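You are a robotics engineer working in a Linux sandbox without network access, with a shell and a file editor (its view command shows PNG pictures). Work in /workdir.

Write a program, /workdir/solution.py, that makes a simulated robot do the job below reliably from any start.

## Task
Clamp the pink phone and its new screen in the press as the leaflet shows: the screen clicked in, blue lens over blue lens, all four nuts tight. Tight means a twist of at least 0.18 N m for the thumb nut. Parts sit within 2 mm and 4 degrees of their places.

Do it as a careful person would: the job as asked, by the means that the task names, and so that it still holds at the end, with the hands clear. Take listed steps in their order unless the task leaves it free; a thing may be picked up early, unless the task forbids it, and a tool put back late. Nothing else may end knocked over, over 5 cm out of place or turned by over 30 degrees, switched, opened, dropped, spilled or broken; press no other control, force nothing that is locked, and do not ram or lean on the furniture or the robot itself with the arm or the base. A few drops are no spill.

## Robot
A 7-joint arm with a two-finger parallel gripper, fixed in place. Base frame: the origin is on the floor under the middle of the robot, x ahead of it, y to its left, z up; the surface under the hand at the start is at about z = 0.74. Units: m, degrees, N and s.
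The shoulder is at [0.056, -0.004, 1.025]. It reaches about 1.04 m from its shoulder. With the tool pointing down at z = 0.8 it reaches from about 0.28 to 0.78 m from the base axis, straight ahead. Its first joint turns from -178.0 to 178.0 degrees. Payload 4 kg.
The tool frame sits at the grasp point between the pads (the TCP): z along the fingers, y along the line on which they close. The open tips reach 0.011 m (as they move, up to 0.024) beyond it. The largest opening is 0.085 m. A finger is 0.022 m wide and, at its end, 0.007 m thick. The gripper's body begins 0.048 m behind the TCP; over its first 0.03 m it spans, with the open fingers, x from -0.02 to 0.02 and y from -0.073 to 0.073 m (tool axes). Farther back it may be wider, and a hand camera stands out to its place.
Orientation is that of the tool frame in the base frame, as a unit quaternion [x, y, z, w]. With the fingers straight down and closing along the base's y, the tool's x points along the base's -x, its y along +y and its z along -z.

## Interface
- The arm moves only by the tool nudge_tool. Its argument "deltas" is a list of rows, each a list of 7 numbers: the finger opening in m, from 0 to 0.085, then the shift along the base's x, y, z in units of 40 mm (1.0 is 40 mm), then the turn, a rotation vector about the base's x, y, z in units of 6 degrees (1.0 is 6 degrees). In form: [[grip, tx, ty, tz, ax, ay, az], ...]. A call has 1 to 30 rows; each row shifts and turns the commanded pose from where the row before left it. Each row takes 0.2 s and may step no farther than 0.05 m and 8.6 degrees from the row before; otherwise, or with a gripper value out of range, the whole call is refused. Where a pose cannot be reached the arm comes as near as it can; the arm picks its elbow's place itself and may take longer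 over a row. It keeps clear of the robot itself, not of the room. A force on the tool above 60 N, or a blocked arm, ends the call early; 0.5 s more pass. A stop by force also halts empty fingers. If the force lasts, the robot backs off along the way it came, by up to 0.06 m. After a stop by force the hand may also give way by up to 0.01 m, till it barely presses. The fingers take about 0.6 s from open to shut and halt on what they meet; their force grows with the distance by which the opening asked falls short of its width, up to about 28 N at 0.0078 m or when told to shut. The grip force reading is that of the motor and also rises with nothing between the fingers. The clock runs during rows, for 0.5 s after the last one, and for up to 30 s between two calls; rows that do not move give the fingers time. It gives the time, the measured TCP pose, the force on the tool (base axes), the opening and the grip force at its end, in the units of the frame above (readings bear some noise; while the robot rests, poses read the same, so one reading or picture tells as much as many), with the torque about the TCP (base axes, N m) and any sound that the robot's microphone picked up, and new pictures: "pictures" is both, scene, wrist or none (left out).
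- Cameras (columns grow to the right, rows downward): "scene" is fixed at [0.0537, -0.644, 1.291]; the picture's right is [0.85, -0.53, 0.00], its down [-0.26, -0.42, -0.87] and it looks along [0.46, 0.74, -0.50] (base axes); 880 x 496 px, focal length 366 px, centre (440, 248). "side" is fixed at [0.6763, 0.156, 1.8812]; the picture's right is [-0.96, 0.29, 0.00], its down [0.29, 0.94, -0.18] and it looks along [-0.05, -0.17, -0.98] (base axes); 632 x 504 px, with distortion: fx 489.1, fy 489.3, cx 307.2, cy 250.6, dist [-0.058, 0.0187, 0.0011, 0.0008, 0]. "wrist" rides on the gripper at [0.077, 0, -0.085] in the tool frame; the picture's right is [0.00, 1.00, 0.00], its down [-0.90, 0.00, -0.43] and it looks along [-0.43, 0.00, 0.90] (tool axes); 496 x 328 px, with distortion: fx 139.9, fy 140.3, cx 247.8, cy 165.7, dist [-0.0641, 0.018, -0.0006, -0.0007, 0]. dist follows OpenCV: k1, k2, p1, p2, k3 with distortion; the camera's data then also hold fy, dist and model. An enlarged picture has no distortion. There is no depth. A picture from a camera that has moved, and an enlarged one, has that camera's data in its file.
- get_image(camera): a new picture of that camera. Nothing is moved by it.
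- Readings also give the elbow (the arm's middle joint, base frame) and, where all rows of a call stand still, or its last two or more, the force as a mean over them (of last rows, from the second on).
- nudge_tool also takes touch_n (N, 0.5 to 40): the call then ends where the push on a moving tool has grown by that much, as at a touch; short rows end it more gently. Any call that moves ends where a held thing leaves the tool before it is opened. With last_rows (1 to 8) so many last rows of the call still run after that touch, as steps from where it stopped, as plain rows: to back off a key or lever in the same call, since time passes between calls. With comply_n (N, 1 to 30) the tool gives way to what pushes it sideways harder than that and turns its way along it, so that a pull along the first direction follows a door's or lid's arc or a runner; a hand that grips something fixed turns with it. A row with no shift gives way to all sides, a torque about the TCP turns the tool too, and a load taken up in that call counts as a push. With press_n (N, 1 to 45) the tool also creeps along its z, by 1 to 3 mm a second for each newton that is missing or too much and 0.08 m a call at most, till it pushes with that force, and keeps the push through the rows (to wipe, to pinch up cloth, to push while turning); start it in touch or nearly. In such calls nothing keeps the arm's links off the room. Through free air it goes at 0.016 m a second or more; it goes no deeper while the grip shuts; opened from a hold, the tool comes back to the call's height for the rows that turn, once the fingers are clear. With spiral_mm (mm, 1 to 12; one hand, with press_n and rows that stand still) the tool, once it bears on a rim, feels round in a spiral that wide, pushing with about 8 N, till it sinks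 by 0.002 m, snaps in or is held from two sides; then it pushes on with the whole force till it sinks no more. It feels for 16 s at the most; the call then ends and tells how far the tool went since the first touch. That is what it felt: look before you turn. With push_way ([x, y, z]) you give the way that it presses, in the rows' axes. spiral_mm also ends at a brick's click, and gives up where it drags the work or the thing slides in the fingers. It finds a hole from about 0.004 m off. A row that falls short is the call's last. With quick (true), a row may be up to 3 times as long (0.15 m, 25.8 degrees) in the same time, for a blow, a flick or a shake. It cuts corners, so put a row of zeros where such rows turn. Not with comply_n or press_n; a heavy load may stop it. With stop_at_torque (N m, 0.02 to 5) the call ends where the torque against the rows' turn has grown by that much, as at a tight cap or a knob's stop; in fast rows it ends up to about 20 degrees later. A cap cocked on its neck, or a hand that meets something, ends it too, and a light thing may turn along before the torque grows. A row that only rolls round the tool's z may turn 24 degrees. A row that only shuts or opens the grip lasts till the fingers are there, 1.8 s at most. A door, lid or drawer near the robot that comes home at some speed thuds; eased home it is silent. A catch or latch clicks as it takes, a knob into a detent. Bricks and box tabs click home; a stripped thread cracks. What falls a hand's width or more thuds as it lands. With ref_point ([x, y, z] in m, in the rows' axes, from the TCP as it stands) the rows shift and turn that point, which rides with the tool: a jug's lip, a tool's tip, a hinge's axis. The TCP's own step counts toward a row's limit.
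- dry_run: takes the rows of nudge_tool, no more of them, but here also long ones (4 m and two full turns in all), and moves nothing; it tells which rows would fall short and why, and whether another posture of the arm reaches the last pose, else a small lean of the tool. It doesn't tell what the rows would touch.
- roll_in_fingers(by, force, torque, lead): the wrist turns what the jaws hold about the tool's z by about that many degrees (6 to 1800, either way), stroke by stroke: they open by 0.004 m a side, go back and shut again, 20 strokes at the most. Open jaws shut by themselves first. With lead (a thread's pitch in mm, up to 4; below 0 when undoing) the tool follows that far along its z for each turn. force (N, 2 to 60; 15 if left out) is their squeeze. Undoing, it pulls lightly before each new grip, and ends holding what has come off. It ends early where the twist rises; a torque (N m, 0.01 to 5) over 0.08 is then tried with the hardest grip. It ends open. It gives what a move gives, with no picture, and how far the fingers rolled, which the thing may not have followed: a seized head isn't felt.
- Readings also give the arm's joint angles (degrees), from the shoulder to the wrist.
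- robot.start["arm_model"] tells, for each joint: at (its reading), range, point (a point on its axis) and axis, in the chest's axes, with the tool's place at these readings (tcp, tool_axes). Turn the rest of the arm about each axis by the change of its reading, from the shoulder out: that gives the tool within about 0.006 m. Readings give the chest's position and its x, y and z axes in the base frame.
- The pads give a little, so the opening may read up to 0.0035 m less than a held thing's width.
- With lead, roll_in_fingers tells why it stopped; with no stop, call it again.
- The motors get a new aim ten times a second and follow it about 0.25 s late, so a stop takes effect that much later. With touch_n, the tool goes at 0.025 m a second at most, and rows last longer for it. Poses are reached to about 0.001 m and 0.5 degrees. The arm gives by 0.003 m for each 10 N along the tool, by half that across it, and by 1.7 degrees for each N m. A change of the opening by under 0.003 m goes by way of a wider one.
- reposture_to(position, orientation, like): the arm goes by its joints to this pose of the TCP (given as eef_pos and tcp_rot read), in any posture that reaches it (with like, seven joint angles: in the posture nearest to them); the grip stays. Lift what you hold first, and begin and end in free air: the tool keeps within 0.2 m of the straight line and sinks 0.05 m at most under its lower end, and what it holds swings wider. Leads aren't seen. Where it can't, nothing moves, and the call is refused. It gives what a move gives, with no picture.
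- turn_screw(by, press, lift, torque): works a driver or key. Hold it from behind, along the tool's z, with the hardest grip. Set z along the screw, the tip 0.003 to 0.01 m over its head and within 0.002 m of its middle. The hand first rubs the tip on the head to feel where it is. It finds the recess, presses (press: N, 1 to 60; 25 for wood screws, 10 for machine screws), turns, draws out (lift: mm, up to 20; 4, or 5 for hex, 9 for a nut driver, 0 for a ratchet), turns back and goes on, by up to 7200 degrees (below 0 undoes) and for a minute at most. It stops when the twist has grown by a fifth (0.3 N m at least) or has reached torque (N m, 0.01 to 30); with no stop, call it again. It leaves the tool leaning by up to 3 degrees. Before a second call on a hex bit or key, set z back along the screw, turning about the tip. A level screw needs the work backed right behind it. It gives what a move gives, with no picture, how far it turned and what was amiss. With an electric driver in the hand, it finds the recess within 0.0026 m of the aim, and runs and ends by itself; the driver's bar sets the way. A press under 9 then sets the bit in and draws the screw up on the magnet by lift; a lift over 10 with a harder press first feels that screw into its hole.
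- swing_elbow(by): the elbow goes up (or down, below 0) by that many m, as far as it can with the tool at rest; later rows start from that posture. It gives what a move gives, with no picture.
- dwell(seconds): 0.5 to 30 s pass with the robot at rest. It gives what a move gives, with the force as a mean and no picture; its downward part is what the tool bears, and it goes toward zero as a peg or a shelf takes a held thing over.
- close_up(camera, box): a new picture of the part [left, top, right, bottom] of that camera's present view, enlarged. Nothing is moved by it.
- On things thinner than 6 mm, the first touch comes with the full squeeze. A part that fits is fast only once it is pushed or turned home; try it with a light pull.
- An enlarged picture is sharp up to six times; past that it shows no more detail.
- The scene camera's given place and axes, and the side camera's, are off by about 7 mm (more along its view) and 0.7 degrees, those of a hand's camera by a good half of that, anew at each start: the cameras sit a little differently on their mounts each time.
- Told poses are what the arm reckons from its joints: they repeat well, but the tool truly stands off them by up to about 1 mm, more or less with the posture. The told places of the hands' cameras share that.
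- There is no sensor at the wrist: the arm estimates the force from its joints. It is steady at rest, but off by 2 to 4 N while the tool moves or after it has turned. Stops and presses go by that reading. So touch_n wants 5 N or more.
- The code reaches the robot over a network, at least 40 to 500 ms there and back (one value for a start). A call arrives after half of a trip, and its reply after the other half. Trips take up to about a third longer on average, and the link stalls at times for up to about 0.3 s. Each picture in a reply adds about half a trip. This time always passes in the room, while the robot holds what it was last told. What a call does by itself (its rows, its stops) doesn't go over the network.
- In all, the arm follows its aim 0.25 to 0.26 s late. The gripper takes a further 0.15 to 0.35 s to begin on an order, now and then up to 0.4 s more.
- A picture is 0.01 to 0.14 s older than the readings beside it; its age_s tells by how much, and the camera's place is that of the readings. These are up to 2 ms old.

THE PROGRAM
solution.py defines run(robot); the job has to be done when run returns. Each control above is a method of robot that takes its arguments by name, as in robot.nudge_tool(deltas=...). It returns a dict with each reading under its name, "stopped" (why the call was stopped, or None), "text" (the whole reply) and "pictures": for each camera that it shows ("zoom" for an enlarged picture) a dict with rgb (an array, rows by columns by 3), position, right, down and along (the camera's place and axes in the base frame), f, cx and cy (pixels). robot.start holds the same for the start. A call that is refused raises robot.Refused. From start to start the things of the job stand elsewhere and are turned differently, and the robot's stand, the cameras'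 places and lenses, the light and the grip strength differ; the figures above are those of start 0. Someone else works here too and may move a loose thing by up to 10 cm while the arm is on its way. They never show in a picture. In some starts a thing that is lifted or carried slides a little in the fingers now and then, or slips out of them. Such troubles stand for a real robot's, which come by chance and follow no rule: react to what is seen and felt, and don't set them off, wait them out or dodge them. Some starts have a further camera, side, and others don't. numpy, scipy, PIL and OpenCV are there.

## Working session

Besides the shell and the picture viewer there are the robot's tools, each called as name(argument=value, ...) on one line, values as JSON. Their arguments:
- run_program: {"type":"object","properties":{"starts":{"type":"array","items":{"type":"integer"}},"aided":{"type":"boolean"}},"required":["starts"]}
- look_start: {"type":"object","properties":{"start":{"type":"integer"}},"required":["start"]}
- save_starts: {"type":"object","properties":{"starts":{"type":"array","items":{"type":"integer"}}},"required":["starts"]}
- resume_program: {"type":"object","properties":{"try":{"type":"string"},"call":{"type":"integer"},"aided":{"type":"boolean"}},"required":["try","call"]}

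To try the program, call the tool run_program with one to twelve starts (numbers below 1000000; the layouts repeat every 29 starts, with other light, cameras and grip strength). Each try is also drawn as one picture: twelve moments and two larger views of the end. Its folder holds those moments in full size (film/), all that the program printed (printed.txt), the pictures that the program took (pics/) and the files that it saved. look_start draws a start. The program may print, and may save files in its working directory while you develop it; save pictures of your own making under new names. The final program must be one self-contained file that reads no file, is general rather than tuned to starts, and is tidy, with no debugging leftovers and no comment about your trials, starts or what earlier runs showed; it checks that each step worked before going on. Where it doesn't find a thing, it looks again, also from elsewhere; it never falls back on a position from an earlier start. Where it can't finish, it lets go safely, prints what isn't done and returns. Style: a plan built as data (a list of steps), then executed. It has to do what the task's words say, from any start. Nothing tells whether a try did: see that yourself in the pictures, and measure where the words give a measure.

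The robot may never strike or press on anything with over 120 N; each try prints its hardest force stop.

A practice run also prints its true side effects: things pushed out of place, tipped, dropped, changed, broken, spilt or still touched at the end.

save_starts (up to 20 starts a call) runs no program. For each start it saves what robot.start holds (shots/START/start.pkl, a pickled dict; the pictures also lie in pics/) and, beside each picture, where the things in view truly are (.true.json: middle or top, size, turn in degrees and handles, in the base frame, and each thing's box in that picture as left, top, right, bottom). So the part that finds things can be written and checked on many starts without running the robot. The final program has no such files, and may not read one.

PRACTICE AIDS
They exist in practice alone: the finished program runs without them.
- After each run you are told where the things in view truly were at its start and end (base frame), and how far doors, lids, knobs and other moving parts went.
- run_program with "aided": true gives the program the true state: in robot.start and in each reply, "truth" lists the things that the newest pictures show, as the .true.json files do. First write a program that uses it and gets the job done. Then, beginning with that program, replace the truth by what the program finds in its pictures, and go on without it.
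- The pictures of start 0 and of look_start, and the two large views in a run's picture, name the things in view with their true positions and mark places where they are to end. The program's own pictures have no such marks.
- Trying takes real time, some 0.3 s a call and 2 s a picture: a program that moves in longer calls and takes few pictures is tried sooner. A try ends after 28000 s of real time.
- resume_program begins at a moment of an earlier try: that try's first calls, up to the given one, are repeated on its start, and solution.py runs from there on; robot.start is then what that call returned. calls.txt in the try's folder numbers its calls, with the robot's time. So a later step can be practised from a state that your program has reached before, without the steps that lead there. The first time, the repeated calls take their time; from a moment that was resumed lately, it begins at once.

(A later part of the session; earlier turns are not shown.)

```bash
cd /workdir; for s in 0 1 4 5; do echo "#### $s"; grep -v "^[0-9]" runs/021_start$s/trace.txt | awk '/^== 7/{f=1} /^== 8/{f=0} f' | grep -v "^     <" | cut -c1-200; done
```

```text
#### 0
== 7 lay on the plate
 > pick <pressure plate [459.  151.7 758.2] yaw 106.1 tilt 0.0 q 0.52*1.00> <grip h0 l0.0 t0.0 a0.0>
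   m082 remeasure pressure plate fit=0.93 all=0.94 looks=1.00 d=[-0.5 -3.9  4.5] r=[ 0.  -0.1  0.1] true-seen=[ 164.1 -449.3   -3.7] tilt 0
   m083 remeasure pressure plate fit=0.67 all=0.73 looks=1.00 d=[-4.  -3.1  1.8] r=[-0.  -0.1  0.1] true-seen=[ 163.9 -445.7   -1. ] tilt 0
   m084 remeasure pressure plate fit=0.49 all=0.65 looks=1.00 d=[ 1.5 -3.   5.9] r=[-7.4 -0.2  0. ] true-seen=[ 165.1 -451.1   -5.2] tilt 0
   m085 remeasure pressure plate fit=0.13 all=0.31 looks=1.00 d=[ 1.2  0.4 -1.2] r=[-0.   0.   0.1] true-seen=[ 168.8 -449.8   13. ] tilt 0
   m086 remeasure pressure plate fit=0.51 all=0.58 looks=1.00 d=[-18.2   0.9  -1.4] r=[-2.9 -0.1  0.1] true-seen=[ 163.6 -431.    13.2] tilt 0
   m087 remeasure pressure plate fit=0.64 all=0.66 looks=0.51 d=[ 1.2 -5.5  0.1] r=[0.  0.2 0.2] true-seen=[ 163.1 -451.4  -10.3] tilt 0
   m088 remeasure pressure plate fit=0.67 all=0.74 looks=1.00 d=[ 1.5 -4.  -5.7] r=[-0.   0.5  0.2] true-seen=[ 164.6 -451.2   -4.5] tilt 0
!! lay on the plate: the pressure plate is not in the fingers
 > recover
 > let_go
   stock4 cpu 8 missing []
 > pick <pressure plate [465.  130.4 746.9] yaw 106.1 tilt 0.0 q 0.85*1.00> <grip h0 l0.0 t0.0 a0.0>
   m089 remeasure pressure plate fit=0.52 all=0.59 looks=1.00 d=[ 1.4  0.  -0.4] r=[-0.  -0.   0.1] true-seen=[ 162.4 -428.7   12.5] tilt 0
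   m090 remeasure pressure plate fit=0.40 all=0.51 looks=0.90 d=[-0.1  0.4 -1.6] r=[-0.  -0.   0.1] true-seen=[ 162.3 -427.1   13.7] tilt 0
   m091 remeasure pressure plate fit=0.40 all=0.51 looks=1.00 d=[-0.7  0.6 -2.6] r=[-0.2  0.4  0.3] true-seen=[ 162.4 -426.5   14.7] tilt 0
   m092 remeasure pressure plate fit=0.33 all=0.45 looks=0.79 d=[-8.8  0.5 -0.5] r=[ 0.   0.  -0.1] true-seen=[ 160.1 -418.7   23.6] tilt 0
   m093 remeasure pressure plate fit=0.38 all=0.50 looks=1.00 d=[-1.2  0.7  8. ] r=[-0.2  0.3  0.2] true-seen=[ 162.4 -426.    15.2] tilt 0
   m094 remeasure pressure plate fit=0.51 all=0.62 looks=1.00 d=[15.6 -3.3  1.6] r=[-0.  -0.2  0.1] true-seen=[ 163.2 -443.2   -0.4] tilt 0
   m095 remeasure pressure plate fit=0.65 all=0.70 looks=0.73 d=[17.6 -3.9  4.5] r=[-1.4 -0.8 -0. ] true-seen=[ 163.1 -445.4   -3.4] tilt 0
 < pick False
 > pick <pressure plate [463.8 146.2 759.4] yaw 106.2 tilt 0.2 q 0.85*1.00> <grip h180 l0.0 t0.0 a0.0>
   m096 remeasure pressure plate fit=0.52 all=0.52 looks=0.12 d=[-8.4  0.5  0.1] r=[ 0. -0.  0.] true-seen=[ 161.3 -435.1   -0.5] tilt 0
   m097 remeasure pressure plate fit=0.50 all=0.60 looks=0.63 d=[-9.9  0.2  1.2] r=[ 0.  -0.1  0. ] true-seen=[ 160.6 -433.7   -1.6] tilt 0
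   m098 remeasure pressure plate fit=0.87 all=0.89 looks=0.90 d=[-15.3  -0.7   5. ] r=[ 0.3 -1.1 -0.1] true-seen=[ 158.3 -428.8   -5.4] tilt 0
   m099 remeasure pressure plate fit=0.34 all=0.46 looks=1.00 d=[ 6.2  3.7 -1.9] r=[0. 0. 0.] true-seen=[ 168.4 -448.2   12.4] tilt 0
   m100 remeasure pressure plate fit=0.34 all=0.46 looks=1.00 d=[ 7.   3.8 -2.6] r=[0.3 0.  0. ] true-seen=[ 168.7 -448.9   13.1] tilt 0
   m101 remeasure pressure plate fit=0.67 all=0.69 looks=0.50 d=[-14.8  -1.9  -1.1] r=[ 0.  -0.2 -0. ] true-seen=[ 157.2 -429.6  -10.3] tilt 0
   m102 remeasure pressure plate fit=0.88 all=0.88 looks=0.92 d=[-15.3  -0.6  -6.4] r=[0.2 0.  0. ] true-seen=[ 158.3 -428.8   -5. ] tilt 0
 < pick False
 > pick <pressure plate [468.7 131.8 764. ] yaw 106.2 tilt 0.2 q 0.85*1.00> <grip h0 l0.0 t0.0 a0.0>
   m103 remeasure pressure plate fit=0.14 all=0.75 looks=0.56 d=[-1.6 -0.1 -0. ] r=[-0.  -0.1 -0.1] true-seen=[ 157.7 -427.3   -4.9] tilt 0
   m104 remeasure pressure plate fit=0.69 all=0.72 looks=1.00 d=[18.8 -0.2  0.3] r=[-0.   0.1 -0. ] true-seen=[ 163.4 -446.9   -5.3] tilt 0
   m105 remeasure pressure plate fit=0.70 all=0.72 looks=1.00 d=[17.2 -1.1  0.9] r=[ 7.3 -0.2 -0.1] true-seen=[ 162.6 -445.5   -5.9] tilt 0
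   m106 remeasure pressure plate fit=0.35 all=0.47 looks=0.93 d=[ 3.5  3.5 -3.1] r=[ 0.  -0.1 -0.1] true-seen=[ 162.6 -431.2    9.2] tilt 0
   m107 remeasure pressure plate fit=0.52 all=0.61 looks=1.00 d=[12.8  0.2  9.3] r=[ 0.4 -3.  -0.7] true-seen=[ 162.2 -441.2   -3.3] tilt 0
   m108 remeasure pressure plate fit=0.10 all=0.40 looks=0.70 d=[-1.1 -2.9 -0.3] r=[-0. -0. -0.] true-seen=[ 155.2 -428.5  -15.6] tilt 0
   m109 remeasure pressure plate fit=0.58 all=0.65 looks=0.99 d=[ 1.6 -0.9 -9.4] r=[  2.7 -13.6  -3.1] true-seen=[ 158.3 -431.4   -6.7] tilt 0
 < pick False
 > pick <pressure plate [463.6 149.9 764.3] yaw 106.2 tilt 0.1 q 0.85*1.00> <grip h0 l0.0 t0.0 a0.0>
   m110 remeasure pressure plate fit=0.93 all=0.94 looks=1.00 d=[ 2.  -0.1 -0.4] r=[-0.  -0.1 -0. ] true-seen=[ 163.8 -448.9   -4.9] tilt 0
   m111 remeasure pressure plate fit=0.67 all=0.73 looks=1.00 d=[ 4.2 -0.2 -0.3] r=[-0.  -0.1  0. ] true-seen=[ 164.4 -451.    -5. ] tilt 0
   m112 remeasure pressure plate fit=0.70 all=0.74 looks=1.00 d=[ 4.2 -1.   0.4] r=[ 6.6 -0.2  0. ] true-seen=[ 164.  -451.1   -5.7] tilt 0
   m113 remeasure pressure plate fit=0.61 all=0.67 looks=1.00 d=[-14.7  -3.4  -3.3] r=[ 0.  -0.1 -0. ] true-seen=[ 156.  -433.7    9. ] tilt 0
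   m114 remeasure pressure plate fit=0.66 all=0.72 looks=1.00 d=[-2.   0.8  7. ] r=[-0.2 -0.1  0. ] true-seen=[ 163.6 -444.8   -1.3] tilt 0
   m115 remeasure pressure plate fit=0.65 all=0.69 looks=0.56 d=[ 4.1 -2.  -3.9] r=[-0.  -0.1 -0. ] true-seen=[ 162.6 -451.4  -12.4] tilt 0
   m116 remeasure pressure plate fit=0.67 all=0.71 looks=1.00 d=[  4.3   0.1 -10.6] r=[-2.8  0.9  0.2] true-seen=[ 164.5 -451.    -5.6] tilt 0
!! lay on the plate: the pressure plate is not in the fingers
 > recover
 > let_go
   stock5 cpu 7 missing []
 > pick <pressure plate [658.6 193.1 758.9] yaw 106.2 tilt 0.0 q 0.94*1.00> <grip h0 l0.0 t0.0 a0.0>
   m117 remeasure pressure plate fit=0.51 all=0.53 looks=0.41 d=[ 7.9 -3.5 -0.2] r=[-0.  0. -0.] true-seen=[ -32.8 -498.7    0.3] tilt 0
   m118 remeasure pressure plate fit=0.50 all=0.72 looks=0.50 d=[ 9.3 -1.2  0.9] r=[0. 0. 0.] true-seen=[ -30.1 -499.4   -0.8] tilt 0
   m119 remeasure pressure plate fit=0.58 all=0.64 looks=0.00 d=[-11.2  -6.6 -10.8] r=[ 2.1 -6.4  1.8] true-seen=[ -40.8 -481.6   10.8] tilt 0
   m120 remeasure pressure plate fit=0.66 all=0.72 looks=0.00 d=[-5.4 -6.7 -1.5] r=[ 0.  0. -0.] true-seen=[ -39.6 -486.8   12.6] tilt 0
   m121 remeasure pressure plate fit=0.66 all=0.73 looks=0.00 d=[-5.7 -6.8 -1.9] r=[-0.1  0.1 -0.1] true-seen=[ -39.8 -486.6   13. ] tilt 0
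   m122 remeasure pressure plate fit=0.62 all=0.64 looks=0.00 d=[14.7 -0.7 -0.2] r=[ 0.   0.1 -0.1] true-seen=[ -28.1 -504.4  -10.6] tilt 0
   m123 remeasure pressure plate fit=0.79 all=0.83 looks=0.00 d=[15.3 -2.1 -5.7] r=[-0.   1.  -0.2] true-seen=[ -29.4 -505.4   -5.2] tilt 0
!! lay on the plate: the pressure plate is not where it was seen
 > recover
 > let_go
   stock6 cpu 8 missing []
 > pick <pressure plate [ 626.8 -296.5  758.5] yaw 92.1 tilt 0.0 q 0.96*1.00> <grip h180 l0.0 t0.0 a0.0>
   m124 remeasure pressure plate fit=0.94 all=0.95 looks=0.91 d=[-0.2 -0.4 -0. ] r=[ 0.  -0.1  0.1] true-seen=[-0.1 -0.4  0.5] tilt 0
 < pick True
 > line_up [[ 0.  0. 30.] 180.0] 0.0500
   m125 look_in_hand pressure plate fit=0.89 all=0.91 looks=1.00 d=[-0.1  0.3 -0. ] r=[ 0. -0.  0.] true-seen=[-0.3 -0.3  0.3] tilt 0
   m126 look_in_hand pressure plate fit=0.93 all=0.95 looks=1.00 d=[-0.1 -0.6  2.7] r=[-0.   2.3 -0.1] true-seen=[-1.2 -0.1 -2.4] tilt 0
   m127 look_in_hand press fit=1.00 all=1.00 looks=1.00 d=[0.2 0.  0.1] r=[-0.  0. -0.] 
 < line_up [[640.  -29.8 796. ] -90.0]
 > line_up [[ 0.  0. 30.] 180.0] 0.0070
   m128 look_in_hand pressure plate fit=0.94 all=0.95 looks=1.00 d=[ 0.5 -0.4  0.1] r=[-0.  -0.   0.2] true-seen=[ 0.1 -0.7  0.3] tilt 0
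   m129 look_in_hand pressure plate fit=0.93 all=0.94 looks=1.00 d=[ 0.1 -0.3  0.4] r=[-0.  -0.2  0.2] true-seen=[ 0.2 -0.3  0.1] tilt 0
   m130 look_in_hand press fit=0.96 all=0.97 looks=1.00 d=[-0.   0.2  0.2] r=[-0. -0.  0.] 
 < line_up [[640.1 -29.8 796.3] -90.1]
 > let_go
 > seen_at <pressure plate [640.4 -29.4 783.2] yaw 90.0 tilt 0.1 q 0.96*1.00> [[639.8 -29.5 783.8] -89.9]
   m131 remeasure pressure plate fit=0.91 all=0.91 looks=1.00 d=[-0.5 -0.5  1.1] r=[ 0.1  0.2 -0.1] true-seen=[ 0.1 -0.1 -0.3] tilt 0
 < seen_at True
 > feel_top [[639.8 -29.5 783.8] -89.9]
 < feel_top -0.0000
#### 1
== 7 lay on the plate
 > pick <pressure plate [629.8 -65.3 758. ] yaw 90.1 tilt 0.0 q 0.78*1.00> <grip h180 l0.0 t0.0 a0.0>
   m061 remeasure pressure plate fit=0.97 all=0.98 looks=0.98 d=[0.5 0.4 0.7] r=[0.  0.1 0. ] true-seen=[ 0.6 -0.2  0.3] tilt 0
 < pick True
 > line_up [[ 0.  0. 30.] 0.0] 0.0500
   m062 look_in_hand pressure plate fit=0.00 all=0.95 looks=0.00 d=[ 0.4 -0.3  0.1] r=[-0.   0.   0.2] true-seen=[0.5 1.3 1.5] tilt 0
   m063 look_in_hand pressure plate fit=0.00 all=0.91 looks=0.00 d=[0.  0.7 4.7] r=[ 0.   2.2 -0.1] true-seen=[-0.5  0.7 -3.1] tilt 0
!! lay on the plate: the pressure plate does not lie in the fingers as expected
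 > recover
 > put_aside
 > let_go
 > let_go
   stock2 cpu 8 missing []
 > pick <pressure plate [445.  170.2 748.2] yaw 90.1 tilt 0.0 q 1.00*1.00> <grip h0 l0.0 t0.0 a0.0>
   m064 remeasure pressure plate fit=1.00 all=1.00 looks=1.00 d=[ 0.1  0.4 -0.2] r=[-0.   0.   0.2] true-seen=[ 0.3  0.8 -0.1] tilt 0
   m065 remeasure pressure plate fit=1.00 all=1.00 looks=0.93 d=[ 0.3  0.4 -0.2] r=[-0.   0.1  0.2] true-seen=[ 0.3  0.5 -0.1] tilt 0
   m066 remeasure pressure plate fit=1.00 all=1.00 looks=0.92 d=[ 0.3  0.4 -0.2] r=[-0.1  0.1  0.2] true-seen=[ 0.3  0.5 -0.1] tilt 0
   m067 remeasure pressure plate fit=0.37 all=0.59 looks=1.00 d=[-3.8 -0.7  6.9] r=[-0.1  0.   0.2] true-seen=[-0.8  4.6  3.8] tilt 0
   m068 remeasure pressure plate fit=1.00 all=1.00 looks=0.93 d=[ 0.3  0.4 10.8] r=[-0.2  0.1  0.2] true-seen=[ 0.3  0.5 -0. ] tilt 0
   m069 remeasure pressure plate fit=0.54 all=0.54 looks=0.40 d=[ 0.1  2.3 -3.3] r=[ 0.  -0.   0.2] true-seen=[ 2.3  0.7 -7.9] tilt 0
   m070 remeasure pressure plate fit=0.64 all=0.90 looks=0.66 d=[ 0.2 -0.8 -7.9] r=[10.4  0.1  0.2] true-seen=[-0.1  0.6 -3.4] tilt 0
 < pick True
 > line_up [[ 0.  0. 30.] 180.0] 0.0500
   m071 look_in_hand pressure plate fit=0.90 all=0.93 looks=0.87 d=[ 0.2 -0.  -0.1] r=[-0.  -0.   0.2] true-seen=[-0.   0.2  0.3] tilt 0
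   m072 look_in_hand pressure plate fit=0.92 all=0.94 looks=0.96 d=[-0.4 -0.  -0.3] r=[-0.  -0.2  0.1] true-seen=[-0.   0.8  0.5] tilt 0
   m073 look_in_hand press fit=1.00 all=1.00 looks=1.00 d=[-0.2  0.1 -0.1] r=[-0. -0.  0.] 
 < line_up [[639.9 169.2 798.4] 89.7]
 > line_up [[ 0.  0. 30.] 180.0] 0.0070
   m074 look_in_hand pressure plate fit=0.96 all=0.97 looks=1.00 d=[ 0.1 -0.6 -0.2] r=[-0.  -0.  -0.3] true-seen=[-0.7  0.9  0.1] tilt 0
   m075 look_in_hand pressure plate fit=0.96 all=0.97 looks=1.00 d=[-0.3 -0.5 -0.6] r=[-0.   0.  -0.4] true-seen=[-0.7  1.3  0.5] tilt 0
   m076 look_in_hand press fit=0.98 all=0.99 looks=1.00 d=[-0.3  0.1 -0.1] r=[-0. -0.  0.] 
 < line_up [[639.6 169.3 798.6] 89.9]
 > let_go
 > seen_at <pressure plate [640.7 169.3 783.6] yaw 90.0 tilt 0.2 q 1.00*1.00> [[640.1 169.3 784. ] -89.9]
   m077 remeasure pressure plate fit=0.94 all=0.97 looks=1.00 d=[ 0.1 -0.3 -0.3] r=[ 0.   0.2 -0.3] true-seen=[-0.1  0.6  0.7] tilt 0
 < seen_at True
 > feel_top [[640.1 169.3 784. ] -89.9]
 < feel_top -0.0005
#### 4
== 7 lay on the plate
 > pick <pressure plate [629.8 -11.4 759.8] yaw 92.6 tilt 0.0 q 0.96*1.00> <grip h180 l0.0 t0.0 a0.0>
   m062 remeasure pressure plate fit=0.99 all=0.99 looks=0.59 d=[ 0.9 -0.1 -0.7] r=[0.  0.1 0.1] true-seen=[-0.8 -0.5 -0.1] tilt 0
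   m063 remeasure pressure plate fit=0.99 all=0.99 looks=1.00 d=[ 0.6 -0.1 -0.6] r=[0.  0.1 0.1] true-seen=[-0.8 -0.2 -0.2] tilt 0
   m064 remeasure pressure plate fit=0.99 all=0.99 looks=1.00 d=[ 0.7 -0.1 -0.7] r=[0.3 0.2 0.1] true-seen=[-0.8 -0.3 -0.1] tilt 0
   m065 remeasure pressure plate fit=0.59 all=0.64 looks=0.98 d=[ 4.8 -1.   6.3] r=[-0.1 -0.1  0.1] true-seen=[-1.6 -4.5  3.9] tilt 0
   m066 remeasure pressure plate fit=0.99 all=0.99 looks=1.00 d=[ 0.7 -0.1 10.3] r=[0.2 0.2 0.1] true-seen=[-0.8 -0.3 -0.1] tilt 0
   m067 remeasure pressure plate fit=0.53 all=0.56 looks=0.26 d=[-12.3   2.   -0.1] r=[ 0. -0. -0.] true-seen=[  0.7  12.7 -11.7] tilt 0
   m068 remeasure pressure plate fit=0.99 all=1.00 looks=1.00 d=[  0.4  -0.1 -11.6] r=[0.3 0.1 0.1] true-seen=[-0.9 -0.1 -0.2] tilt 0
 < pick True
 > line_up [[ 0.  0. 30.] -0.0] 0.0500
   m069 look_in_hand pressure plate fit=0.00 all=0.97 looks=0.00 d=[-0.3  0.2  0. ] r=[0.  0.  0.1] true-seen=[-0.2  0.7 -0.1] tilt 1
   m070 look_in_hand pressure plate fit=0.00 all=0.96 looks=0.00 d=[-0.7  1.1  2.9] r=[ 0.   2.1 -0.2] true-seen=[-1.   0.2 -3. ] tilt 1
!! lay on the plate: the pressure plate does not lie in the fingers as expected
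 > recover
 > put_aside
 > let_go
 > let_go
   stock1 cpu 8 missing []
 > pick <pressure plate [461.3 320.9 748.8] yaw 89.8 tilt 0.0 q 1.00*1.00> <grip h0 l0.0 t0.0 a0.0>
   m071 remeasure pressure plate fit=1.00 all=1.00 looks=0.48 d=[-0.1  0.1 -0.4] r=[-0.  -0.1  0.1] true-seen=[-1.2  0.1 -0.4] tilt 0
   m072 remeasure pressure plate fit=1.00 all=1.00 looks=0.44 d=[-0.1  0.1 -0.4] r=[-0.  -0.1  0.1] true-seen=[-1.2  0.1 -0.4] tilt 0
   m073 remeasure pressure plate fit=1.00 all=1.00 looks=0.44 d=[-0.1  0.1 -0.4] r=[-0.2 -0.2  0.1] true-seen=[-1.2  0.2 -0.4] tilt 0
   m074 remeasure pressure plate fit=0.68 all=0.72 looks=0.50 d=[-2.  -0.7  7.7] r=[-0.1  0.2 -0.1] true-seen=[-2.   2.1  2.5] tilt 0
   m075 remeasure pressure plate fit=1.00 all=1.00 looks=0.43 d=[-0.1  0.1 10.6] r=[-0.2 -0.2  0.1] true-seen=[-1.2  0.2 -0.4] tilt 0
   m076 remeasure pressure plate fit=0.57 all=0.65 looks=0.46 d=[ 5.6  2.4 -3.9] r=[ 0.  -0.   0.4] true-seen=[ 1.1 -5.5 -7.9] tilt 0
   m077 remeasure pressure plate fit=1.00 all=1.00 looks=0.44 d=[ -0.1   0.1 -11.4] r=[-0.1 -0.2  0.1] true-seen=[-1.2  0.2 -0.4] tilt 0
 < pick True
 > line_up [[ 0.  0. 30.] 180.0] 0.0500
   m078 look_in_hand pressure plate fit=0.94 all=0.96 looks=0.83 d=[-0.4  0.1 -0.1] r=[ 0.  -0.   0.1] true-seen=[-0.6  1.3 -0.3] tilt 0
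   m079 look_in_hand pressure plate fit=0.88 all=0.91 looks=0.73 d=[ 1.2 -1.   4. ] r=[-0.  -2.5 -0.2] true-seen=[-1.7 -0.3 -4.4] tilt 0
   m080 look_in_hand press fit=1.00 all=1.00 looks=1.00 d=[ 0.1 -0.1  0.1] r=[-0.  0.  0.] 
 < line_up [[641.  221.5 799.5] 89.8]
 > line_up [[ 0.  0. 30.] 180.0] 0.0070
   m081 look_in_hand pressure plate fit=0.87 all=0.90 looks=0.99 d=[ 0.6 -0.5 -0.2] r=[-0.  -0.  -0.3] true-seen=[-0.7  1.1 -0.8] tilt 0
   m082 look_in_hand pressure plate fit=0.96 all=0.97 looks=1.00 d=[ 0.2 -0.7 -1. ] r=[-0.   0.3 -0.3] true-seen=[-0.9  1.5  0.1] tilt 0
   m083 look_in_hand press fit=0.98 all=0.99 looks=1.00 d=[ 0.3 -0.1  0.2] r=[-0.  0. -0.] 
 < line_up [[641.  221.2 799.3] 90.2]
 > let_go
 > seen_at <pressure plate [640.9 219.8 784.5] yaw 89.8 tilt 0.1 q 1.00*1.00> [[640.7 220.1 784.5] -90.0]
   m084 remeasure pressure plate fit=0.96 all=0.97 looks=1.00 d=[ 0.3 -0.6  0.4] r=[-0.2 -0.8  0.4] true-seen=[-0.5  0.8 -0.9] tilt 0
 < seen_at True
 > feel_top [[640.7 220.1 784.5] -90.0]
 < feel_top -0.0005
#### 5
== 7 lay on the plate
 > pick <pressure plate [ 584.8 -127.9  758.7] yaw 102.0 tilt 0.0 q 1.00*1.00> <grip h180 l0.0 t0.0 a0.0>
   m052 remeasure pressure plate fit=1.00 all=1.00 looks=1.00 d=[ 1.4 -0.4  0. ] r=[-0.   0.1  0.1] true-seen=[ 0.1 -0.5  0.3] tilt 0
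 < pick True
 > line_up [[ 0.  0. 30.] -0.0] 0.0500
   m053 look_in_hand pressure plate fit=0.96 all=0.97 looks=0.00 d=[ 0.2 -0.4 -0. ] r=[ 0.  -0.  -0.1] true-seen=[-0.3  1.  -0.5] tilt 1
   m054 look_in_hand pressure plate fit=0.98 all=0.98 looks=0.00 d=[ 0.2 -0.4 -0.2] r=[ 0.  -0.2 -0.1] true-seen=[-0.2  1.  -0.3] tilt 1
!! lay on the plate: the pressure plate does not lie in the fingers as expected
 > recover
 > put_aside
 > let_go
 > let_go
   stock1 cpu 8 missing []
 > pick <pressure plate [399.  245.7 748.4] yaw 89.9 tilt 0.0 q 1.00*1.00> <grip h0 l0.0 t0.0 a0.0>
   m055 remeasure pressure plate fit=1.00 all=1.00 looks=0.76 d=[-0.1 -0.5 -0.2] r=[ 0.  -0.1  0.1] true-seen=[ 0.5  0.4 -0.2] tilt 0
   m056 remeasure pressure plate fit=1.00 all=1.00 looks=0.78 d=[ 0.3 -0.5 -0.2] r=[0.1 0.  0.1] true-seen=[ 0.5  0.  -0.2] tilt 0
   m057 remeasure pressure plate fit=1.00 all=1.00 looks=0.78 d=[ 0.3 -0.6 -0.2] r=[0.5 0.1 0.1] true-seen=[ 0.5  0.  -0.2] tilt 0
   m058 remeasure pressure plate fit=0.35 all=0.47 looks=0.98 d=[-5.8 -2.8  2.7] r=[-0.  -0.  -0.2] true-seen=[-1.8  6.1  7.9] tilt 0
   m059 remeasure pressure plate fit=1.00 all=1.00 looks=0.78 d=[ 0.3 -0.6 10.8] r=[0.5 0.1 0.1] true-seen=[ 0.5  0.  -0.2] tilt 0
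   m060 remeasure pressure plate fit=0.50 all=0.51 looks=0.13 d=[-0.1  1.8 -4.3] r=[ 0.  0. -0.] true-seen=[ 2.8  0.5 -7.1] tilt 0
   m061 remeasure pressure plate fit=1.00 all=1.00 looks=0.78 d=[  0.3  -0.6 -11.2] r=[0.5 0.  0.1] true-seen=[ 0.5  0.  -0.2] tilt 0
 < pick True
 > line_up [[ 0.  0. 30.] 180.0] 0.0500
   m062 look_in_hand pressure plate fit=0.97 all=0.97 looks=1.00 d=[-0.3 -0.1 -0. ] r=[-0.   0.  -0.3] true-seen=[ 0.6 -0.4 -0.4] tilt 1
   m063 look_in_hand pressure plate fit=0.94 all=0.94 looks=1.00 d=[-0.9  0.9  2.9] r=[ 0.  -2.7  0.4] true-seen=[ 1.5  0.1 -3.3] tilt 1
   m064 look_in_hand press fit=1.00 all=1.00 looks=1.00 d=[-0.1 -0.1  0.1] r=[-0.  0. -0.] 
 < line_up [[639.6 120.2 800. ] 90.3]
 > line_up [[ 0.  0. 30.] 180.0] 0.0070
   m065 look_in_hand pressure plate fit=0.95 all=0.96 looks=1.00 d=[-1.2  0.5  0. ] r=[0.  0.  0.1] true-seen=[-0.   0.7 -0.6] tilt 1
   m066 look_in_hand pressure plate fit=0.94 all=0.96 looks=1.00 d=[-1.3  0.5 -0. ] r=[0.  0.1 0.1] true-seen=[-0.   0.8 -0.5] tilt 1
   m067 look_in_hand press fit=0.98 all=0.99 looks=1.00 d=[0.1 0.  0.1] r=[-0.  0. -0.] 
 < line_up [[639.8 120.8 800.5] 90.2]
 > let_go
 > seen_at <pressure plate [640.3 119.5 783.6] yaw 90.2 tilt 0.2 q 1.00*1.00> [[639.9 119.9 784.5] -90.0]
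   m068 remeasure pressure plate fit=0.98 all=0.98 looks=1.00 d=[-0.1  0.5  0.5] r=[-0.  -0.   0.2] true-seen=[ 0.2  0.6 -0.1] tilt 0
 < seen_at True
 > feel_top [[639.9 119.9 784.5] -90.0]
 < feel_top -0.0002
```

```bash
cd /workdir/dev; cat show.py; python show.py /tmp/a.png 1 3 ../runs/021_start1/m062.pkl ../runs/021_start4/m069.pkl ../runs/021_start5/m053.pkl ../runs/021_start0/m082.pkl ../runs/021_start0/m117.pkl ../runs/021_start4/m071.pkl; grep -v "^[0-9]" ../runs/021_start0/trace.txt | grep -A14 "stock" | cut -c1-130 | head -120
```

```text
"""show.py OUT SCALE NCOLS file.pkl[:x0,y0,x1,y1] ... : fitted outlines over the pictures"""
import sys,pickle
from harness import *
from PIL import Image
def load(f):
    m=pickle.load(open(f,'rb'))
    for v in m['views']: v.rgb=v.rgb.astype(np.float32)
    m['K']=KINDS[m['kind']]; m['B']=load_bench(m['bench']); return m
def draw(v,items,sc,box=None,gain=1.0):
    h,w=v.rgb.shape[:2]; x0,y0,x1,y1=box or (0,0,w,h)
    im=cv2.resize(np.clip(v.rgb[y0:y1,x0:x1]*gain,0,255).astype(np.uint8),None,fx=sc,fy=sc,interpolation=cv2.INTER_CUBIC)
    for pts,col in items:
        for p in (v.project(pts)-(x0,y0)+0.5)*sc-0.5: cv2.circle(im,tuple(int(c) for c in np.rint(p*4)),4,col,-1,cv2.LINE_AA,2)
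    return im
def sheet(ims,nc,out):
    H=max(i.shape[0] for i in ims); W=max(i.shape[1] for i in ims); M=np.zeros((H*((len(ims)-1)//nc+1),W*nc,3),np.uint8)
    for i,im in enumerate(ims): M[i//nc*H:i//nc*H+im.shape[0],i%nc*W:i%nc*W+im.shape[1]]=im
    Image.fromarray(M).save(out)
if __name__=='__main__':
    out,sc,nc=sys.argv[1],float(sys.argv[2]),int(sys.argv[3]); ims=[]
    for a in sys.argv[4:]:
        f,_,b=a.partition(':'); m=load(f); K=m['K']; v=m['views'][0]
        ims.append(draw(v,[(carry(m['pose'],K.points[K.role!='foot']),(0,255,0))],sc,tuple(map(int,b.split(','))) if b else None,min(2.5,max(1,100/v.rgb.mean()))))
    sheet(ims,nc,out)
   stock0 cpu 23 missing []
     <thumb nut [748.2  16.2 752.8] yaw 18.2 tilt 0.0 q 1.00*1.00>
     <screen [647.3 195.7 753.6] yaw -73.9 tilt 0.0 q 1.00*1.00>
     <thumb nut [ 731.9 -157.7  753.1] yaw 20.8 tilt 0.0 q 0.98*1.00>
     <end stop [649.8 393.3 763.7] yaw -173.4 tilt 0.0 q 0.97*1.00>
     <silicone bed [477.8 146.2 756.2] yaw 106.1 tilt 0.0 q 0.96*1.00>
     <thumb nut [759.9  89.6 753.4] yaw 20.7 tilt 0.0 q 0.95*1.00>
     <end stop [ 829.9 -377.   763.5] yaw -85.5 tilt 0.0 q 0.88*1.00>
     <pressing pad [ 538.8 -299.3  757.6] yaw 92.1 tilt 0.0 q 0.88*1.00>
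     <thumb nut [ 450.4 -178.8  754.3] yaw 0.8 tilt 0.0 q 0.86*1.00>
     <phone [562.8 170.8 759.7] yaw -73.6 tilt 0.0 q 0.86*1.00>
     <cross bar [ 692.7 -293.7  760.4] yaw 92.0 tilt 0.0 q 0.82*1.00>
     <cross bar [ 740.6 -292.1  760.3] yaw 92.1 tilt 0.0 q 0.81*1.00>
     <pressure plate [ 627.  -302.7  758.3] yaw 91.9 tilt 0.0 q 0.64*1.00>
== 1 set the first end stop
--
   stock1 cpu 23 missing []
     <pressing pad [ 538.9 -299.6  757.8] yaw 92.1 tilt 0.0 q 1.00*1.00>
     <thumb nut [760.3  89.5 753.4] yaw 20.5 tilt 0.0 q 1.00*1.00>
     <thumb nut [ 731.9 -157.7  753.1] yaw 21.4 tilt 0.0 q 1.00*1.00>
     <thumb nut [ 450.4 -178.8  754.8] yaw 1.9 tilt 0.0 q 0.98*1.00>
     <screen [647.2 195.7 753.5] yaw -73.8 tilt 0.0 q 0.95*1.00>
     <phone [562.7 170.9 758.4] yaw -73.4 tilt 0.0 q 0.91*1.00>
     <pressure plate [ 626.3 -296.8  758.8] yaw 91.9 tilt 0.0 q 0.91*1.00>
     <cross bar [ 740.1 -292.1  761. ] yaw 92.0 tilt 0.0 q 0.88*1.00>
     <cross bar [ 692.5 -293.9  760.6] yaw 92.0 tilt 0.0 q 0.87*1.00>
     <thumb nut [747.6  16.2 753.7] yaw 20.2 tilt 0.0 q 0.80*1.00>
     <silicone bed [645.9 -29.7 779.4] yaw 91.6 tilt 1.7 q 0.95*1.00>
 > seen_at <silicone bed [645.9 -29.7 779.4] yaw 91.6 tilt 1.7 q 0.95*1.00> [[639.8 -29.5 759.8] -89.9]
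   m019 remeasure silicone bed fit=0.58 all=0.62 looks=0.77 d=[-0.2  0.3 -0.5] r=[-0.2  0.6 -0.3] true-seen=[ 2.5 -0.1 -6. ] tilt 
 < seen_at False
--
   stock2 cpu 19 missing []
     <pressing pad [ 538.7 -299.7  757.6] yaw 92.0 tilt 0.0 q 1.00*1.00>
     <thumb nut [747.5  15.9 753.5] yaw 16.2 tilt 0.0 q 1.00*1.00>
     <thumb nut [ 732.  -158.   752.6] yaw 21.5 tilt 0.0 q 1.00*1.00>
     <thumb nut [760.2  89.4 752.5] yaw 20.6 tilt 0.0 q 1.00*1.00>
     <pressure plate [ 626.6 -296.5  758.4] yaw 92.1 tilt 0.0 q 0.98*1.00>
     <cross bar [ 740.6 -292.4  760.1] yaw 92.1 tilt 0.0 q 0.88*1.00>
     <thumb nut [ 450.3 -179.1  754.1] yaw 19.0 tilt 0.0 q 0.87*1.00>
     <cross bar [ 692.8 -294.   759.9] yaw 92.2 tilt 0.0 q 0.85*1.00>
     <screen [646.8 195.2 752.9] yaw -73.8 tilt 0.0 q 0.80*1.00>
     <phone [562.7 170.7 758.7] yaw -73.1 tilt 0.0 q 0.79*1.00>
     <silicone bed [649.1 -21.1 781.1] yaw 92.5 tilt 12.1 q 0.94*1.00>
 > pick <silicone bed [649.1 -21.1 781.1] yaw 92.5 tilt 12.1 q 0.94*1.00> <grip h0 l0.0 t0.0 a0.0>
   m027 remeasure silicone bed fit=0.63 all=0.64 looks=0.80 d=[ 8.2  1.5 -0.8] r=[ 0.  -0.  -0.8] true-seen=[ -3.8 -17.3  -6.8] ti
   m028 remeasure silicone bed fit=0.42 all=0.62 looks=0.92 d=[10.5  7.8 -2. ] r=[ 0.  -0.  -6.8] true-seen=[  2.5 -18.9  -4.5] ti
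--
   stock3 cpu 28 missing []
     <thumb nut [747.9  16.  753.1] yaw 22.2 tilt 0.0 q 1.00*1.00>
     <thumb nut [ 450.6 -179.   754.6] yaw -3.9 tilt 0.0 q 1.00*1.00>
     <phone [562.7 171.  757.7] yaw -73.6 tilt 0.0 q 0.94*1.00>
     <screen [647.5 195.8 753.1] yaw -74.2 tilt 0.0 q 0.90*1.00>
     <thumb nut [760.4  89.3 752.9] yaw 19.5 tilt 0.0 q 0.88*1.00>
     <thumb nut [ 731.7 -157.6  753.7] yaw 19.9 tilt 0.0 q 0.83*1.00>
     <cross bar [ 692.7 -294.2  760.3] yaw 92.0 tilt 0.0 q 0.78*1.00>
     <cross bar [ 740.  -291.9  761.1] yaw 92.2 tilt 0.0 q 0.70*1.00>
     <pressing pad [ 539.2 -299.7  757.4] yaw 92.1 tilt 0.0 q 0.62*1.00>
     <pressure plate [459.  151.7 758.2] yaw 106.1 tilt 0.0 q 0.52*1.00>
     <silicone bed [637.9 -28.3 767.8] yaw 91.7 tilt 5.5 q 1.00*1.00>
 > seen_at <silicone bed [637.9 -28.3 767.8] yaw 91.7 tilt 5.5 q 1.00*1.00> [[639.8 -29.5 759.8] -89.9]
   m041 remeasure silicone bed fit=0.18 all=0.57 looks=0.68 d=[-4.4 -1.5 -0.5] r=[ 0.1 -0.  -0.8] true-seen=[ 1.7  1.4 -6.9] tilt 
 < seen_at False
--
   stock4 cpu 8 missing []
     <thumb nut [760.   89.6 753.4] yaw 19.7 tilt 0.0 q 1.00*1.00>
     <thumb nut [ 732.  -157.7  752.9] yaw 18.2 tilt 0.0 q 1.00*1.00>
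     <thumb nut [748.1  16.3 752.6] yaw 16.8 tilt 0.0 q 1.00*1.00>
     <thumb nut [ 450.3 -178.9  754.1] yaw 0.2 tilt 0.0 q 0.86*1.00>
     <cross bar [ 740.5 -292.   760.5] yaw 92.1 tilt 0.0 q 0.81*1.00>
     <cross bar [ 692.6 -293.5  760.2] yaw 92.0 tilt 0.0 q 0.77*1.00>
     <pressure plate [465.  130.4 746.9] yaw 106.1 tilt 0.0 q 0.85*1.00>
 > pick <pressure plate [465.  130.4 746.9] yaw 106.1 tilt 0.0 q 0.85*1.00> <grip h0 l0.0 t0.0 a0.0>
   m089 remeasure pressure plate fit=0.52 all=0.59 looks=1.00 d=[ 1.4  0.  -0.4] r=[-0.  -0.   0.1] true-seen=[ 162.4 -428.7   12.
   m090 remeasure pressure plate fit=0.40 all=0.51 looks=0.90 d=[-0.1  0.4 -1.6] r=[-0.  -0.   0.1] true-seen=[ 162.3 -427.1   13.
   m091 remeasure pressure plate fit=0.40 all=0.51 looks=1.00 d=[-0.7  0.6 -2.6] r=[-0.2  0.4  0.3] true-seen=[ 162.4 -426.5   14.
   m092 remeasure pressure plate fit=0.33 all=0.45 looks=0.79 d=[-8.8  0.5 -0.5] r=[ 0.   0.  -0.1] true-seen=[ 160.1 -418.7   23.
   m093 remeasure pressure plate fit=0.38 all=0.50 looks=1.00 d=[-1.2  0.7  8. ] r=[-0.2  0.3  0.2] true-seen=[ 162.4 -426.    15.
   m094 remeasure pressure plate fit=0.51 all=0.62 looks=1.00 d=[15.6 -3.3  1.6] r=[-0.  -0.2  0.1] true-seen=[ 163.2 -443.2   -0.
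--
   stock5 cpu 7 missing []
     <thumb nut [760.3  89.5 753.3] yaw 21.5 tilt 0.0 q 1.00*1.00>
     <thumb nut [ 731.9 -157.4  753.2] yaw 20.7 tilt 0.0 q 1.00*1.00>
     <thumb nut [ 450.4 -178.9  754.1] yaw 20.9 tilt 0.0 q 1.00*1.00>
     <pressure plate [658.6 193.1 758.9] yaw 106.2 tilt 0.0 q 0.94*1.00>
     <cross bar [ 740.3 -292.2  760.6] yaw 92.0 tilt 0.0 q 0.86*1.00>
     <thumb nut [747.5  16.3 754. ] yaw 15.1 tilt 0.0 q 0.85*1.00>
     <cross bar [ 692.8 -294.   760.1] yaw 92.0 tilt 0.0 q 0.82*1.00>
 > pick <pressure plate [658.6 193.1 758.9] yaw 106.2 tilt 0.0 q 0.94*1.00> <grip h0 l0.0 t0.0 a0.0>
   m117 remeasure pressure plate fit=0.51 all=0.53 looks=0.41 d=[ 7.9 -3.5 -0.2] r=[-0.  0. -0.] true-seen=[ -32.8 -498.7    0.3] 
   m118 remeasure pressure plate fit=0.50 all=0.72 looks=0.50 d=[ 9.3 -1.2  0.9] r=[0. 0. 0.] true-seen=[ -30.1 -499.4   -0.8] til
   m119 remeasure pressure plate fit=0.58 all=0.64 looks=0.00 d=[-11.2  -6.6 -10.8] r=[ 2.1 -6.4  1.8] true-seen=[ -40.8 -481.6   
   m120 remeasure pressure plate fit=0.66 all=0.72 looks=0.00 d=[-5.4 -6.7 -1.5] r=[ 0.  0. -0.] true-seen=[ -39.6 -486.8   12.6] 
   m121 remeasure pressure plate fit=0.66 all=0.73 looks=0.00 d=[-5.7 -6.8 -1.9] r=[-0.1  0.1 -0.1] true-seen=[ -39.8 -486.6   13.
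   m122 remeasure pressure plate fit=0.62 all=0.64 looks=0.00 d=[14.7 -0.7 -0.2] r=[ 0.   0.1 -0.1] true-seen=[ -28.1 -504.4  -10.
--
   stock6 cpu 8 missing []
     <thumb nut [747.7  16.  753.3] yaw 18.0 tilt 0.0 q 1.00*1.00>
     <thumb nut [760.   89.4 752.9] yaw 20.3 tilt 0.0 q 1.00*1.00>
     <thumb nut [ 732.1 -158.2  752.4] yaw 21.3 tilt 0.0 q 1.00*1.00>
     <thumb nut [ 450.3 -179.   753.8] yaw 20.2 tilt 0.0 q 1.00*1.00>
     <pressure plate [ 626.8 -296.5  758.5] yaw 92.1 tilt 0.0 q 0.96*1.00>
     <cross bar [ 692.9 -294.1  760.2] yaw 92.1 tilt 0.0 q 0.89*1.00>
     <cross bar [ 740.7 -292.2  760.3] yaw 92.1 tilt 0.0 q 0.87*1.00>
 > pick <pressure plate [ 626.8 -296.5  758.5] yaw 92.1 tilt 0.0 q 0.96*1.00> <grip h180 l0.0 t0.0 a0.0>
   m124 remeasure pressure plate fit=0.94 all=0.95 looks=0.91 d=[-0.2 -0.4 -0. ] r=[ 0.  -0.1  0.1] true-seen=[-0.1 -0.4  0.5] til
 < pick True
 > line_up [[ 0.  0. 30.] 180.0] 0.0500
   m125 look_in_hand pressure plate fit=0.89 all=0.91 looks=1.00 d=[-0.1  0.3 -0. ] r=[ 0. -0.  0.] true-seen=[-0.3 -0.3  0.3] til
   m126 look_in_hand pressure plate fit=0.93 all=0.95 looks=1.00 d=[-0.1 -0.6  2.7] r=[-0.   2.3 -0.1] true-seen=[-1.2 -0.1 -2.4] 
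   m127 look_in_hand press fit=1.00 all=1.00 looks=1.00 d=[0.2 0.  0.1] r=[-0.  0. -0.] 
--
   stock7 cpu 3 missing []
     <thumb nut [762.7  90.4 753.4] yaw 21.2 tilt 0.0 q 0.88*1.00>
 > pick <thumb nut [762.7  90.4 753.4] yaw 21.2 tilt 0.0 q 0.88*1.00> <grip h120 l0.0 t0.0 a0.0>
   m180 remeasure thumb nut fit=1.00 all=1.00 looks=1.00 d=[-0.7 -0.7  1. ] r=[ 0.  -0.  -3.1] true-seen=[ 0.7 -0.5 -0.3] tilt 0
 < pick True
 > line_up [[-36.   47.   60.5] -30.0] 0.0255
   m181 look_in_hand thumb nut fit=0.96 all=0.97 looks=1.00 d=[-0.5  0.  -0.1] r=[-0. -0.  0.] true-seen=[-0.1  0.  -0.3] tilt 0
   m182 look_in_hand thumb nut fit=0.96 all=0.97 looks=1.00 d=[-0.4 -0.1 -0.2] r=[-0.1 -0.   0. ] true-seen=[ 0.   0.  -0.1] tilt 
```

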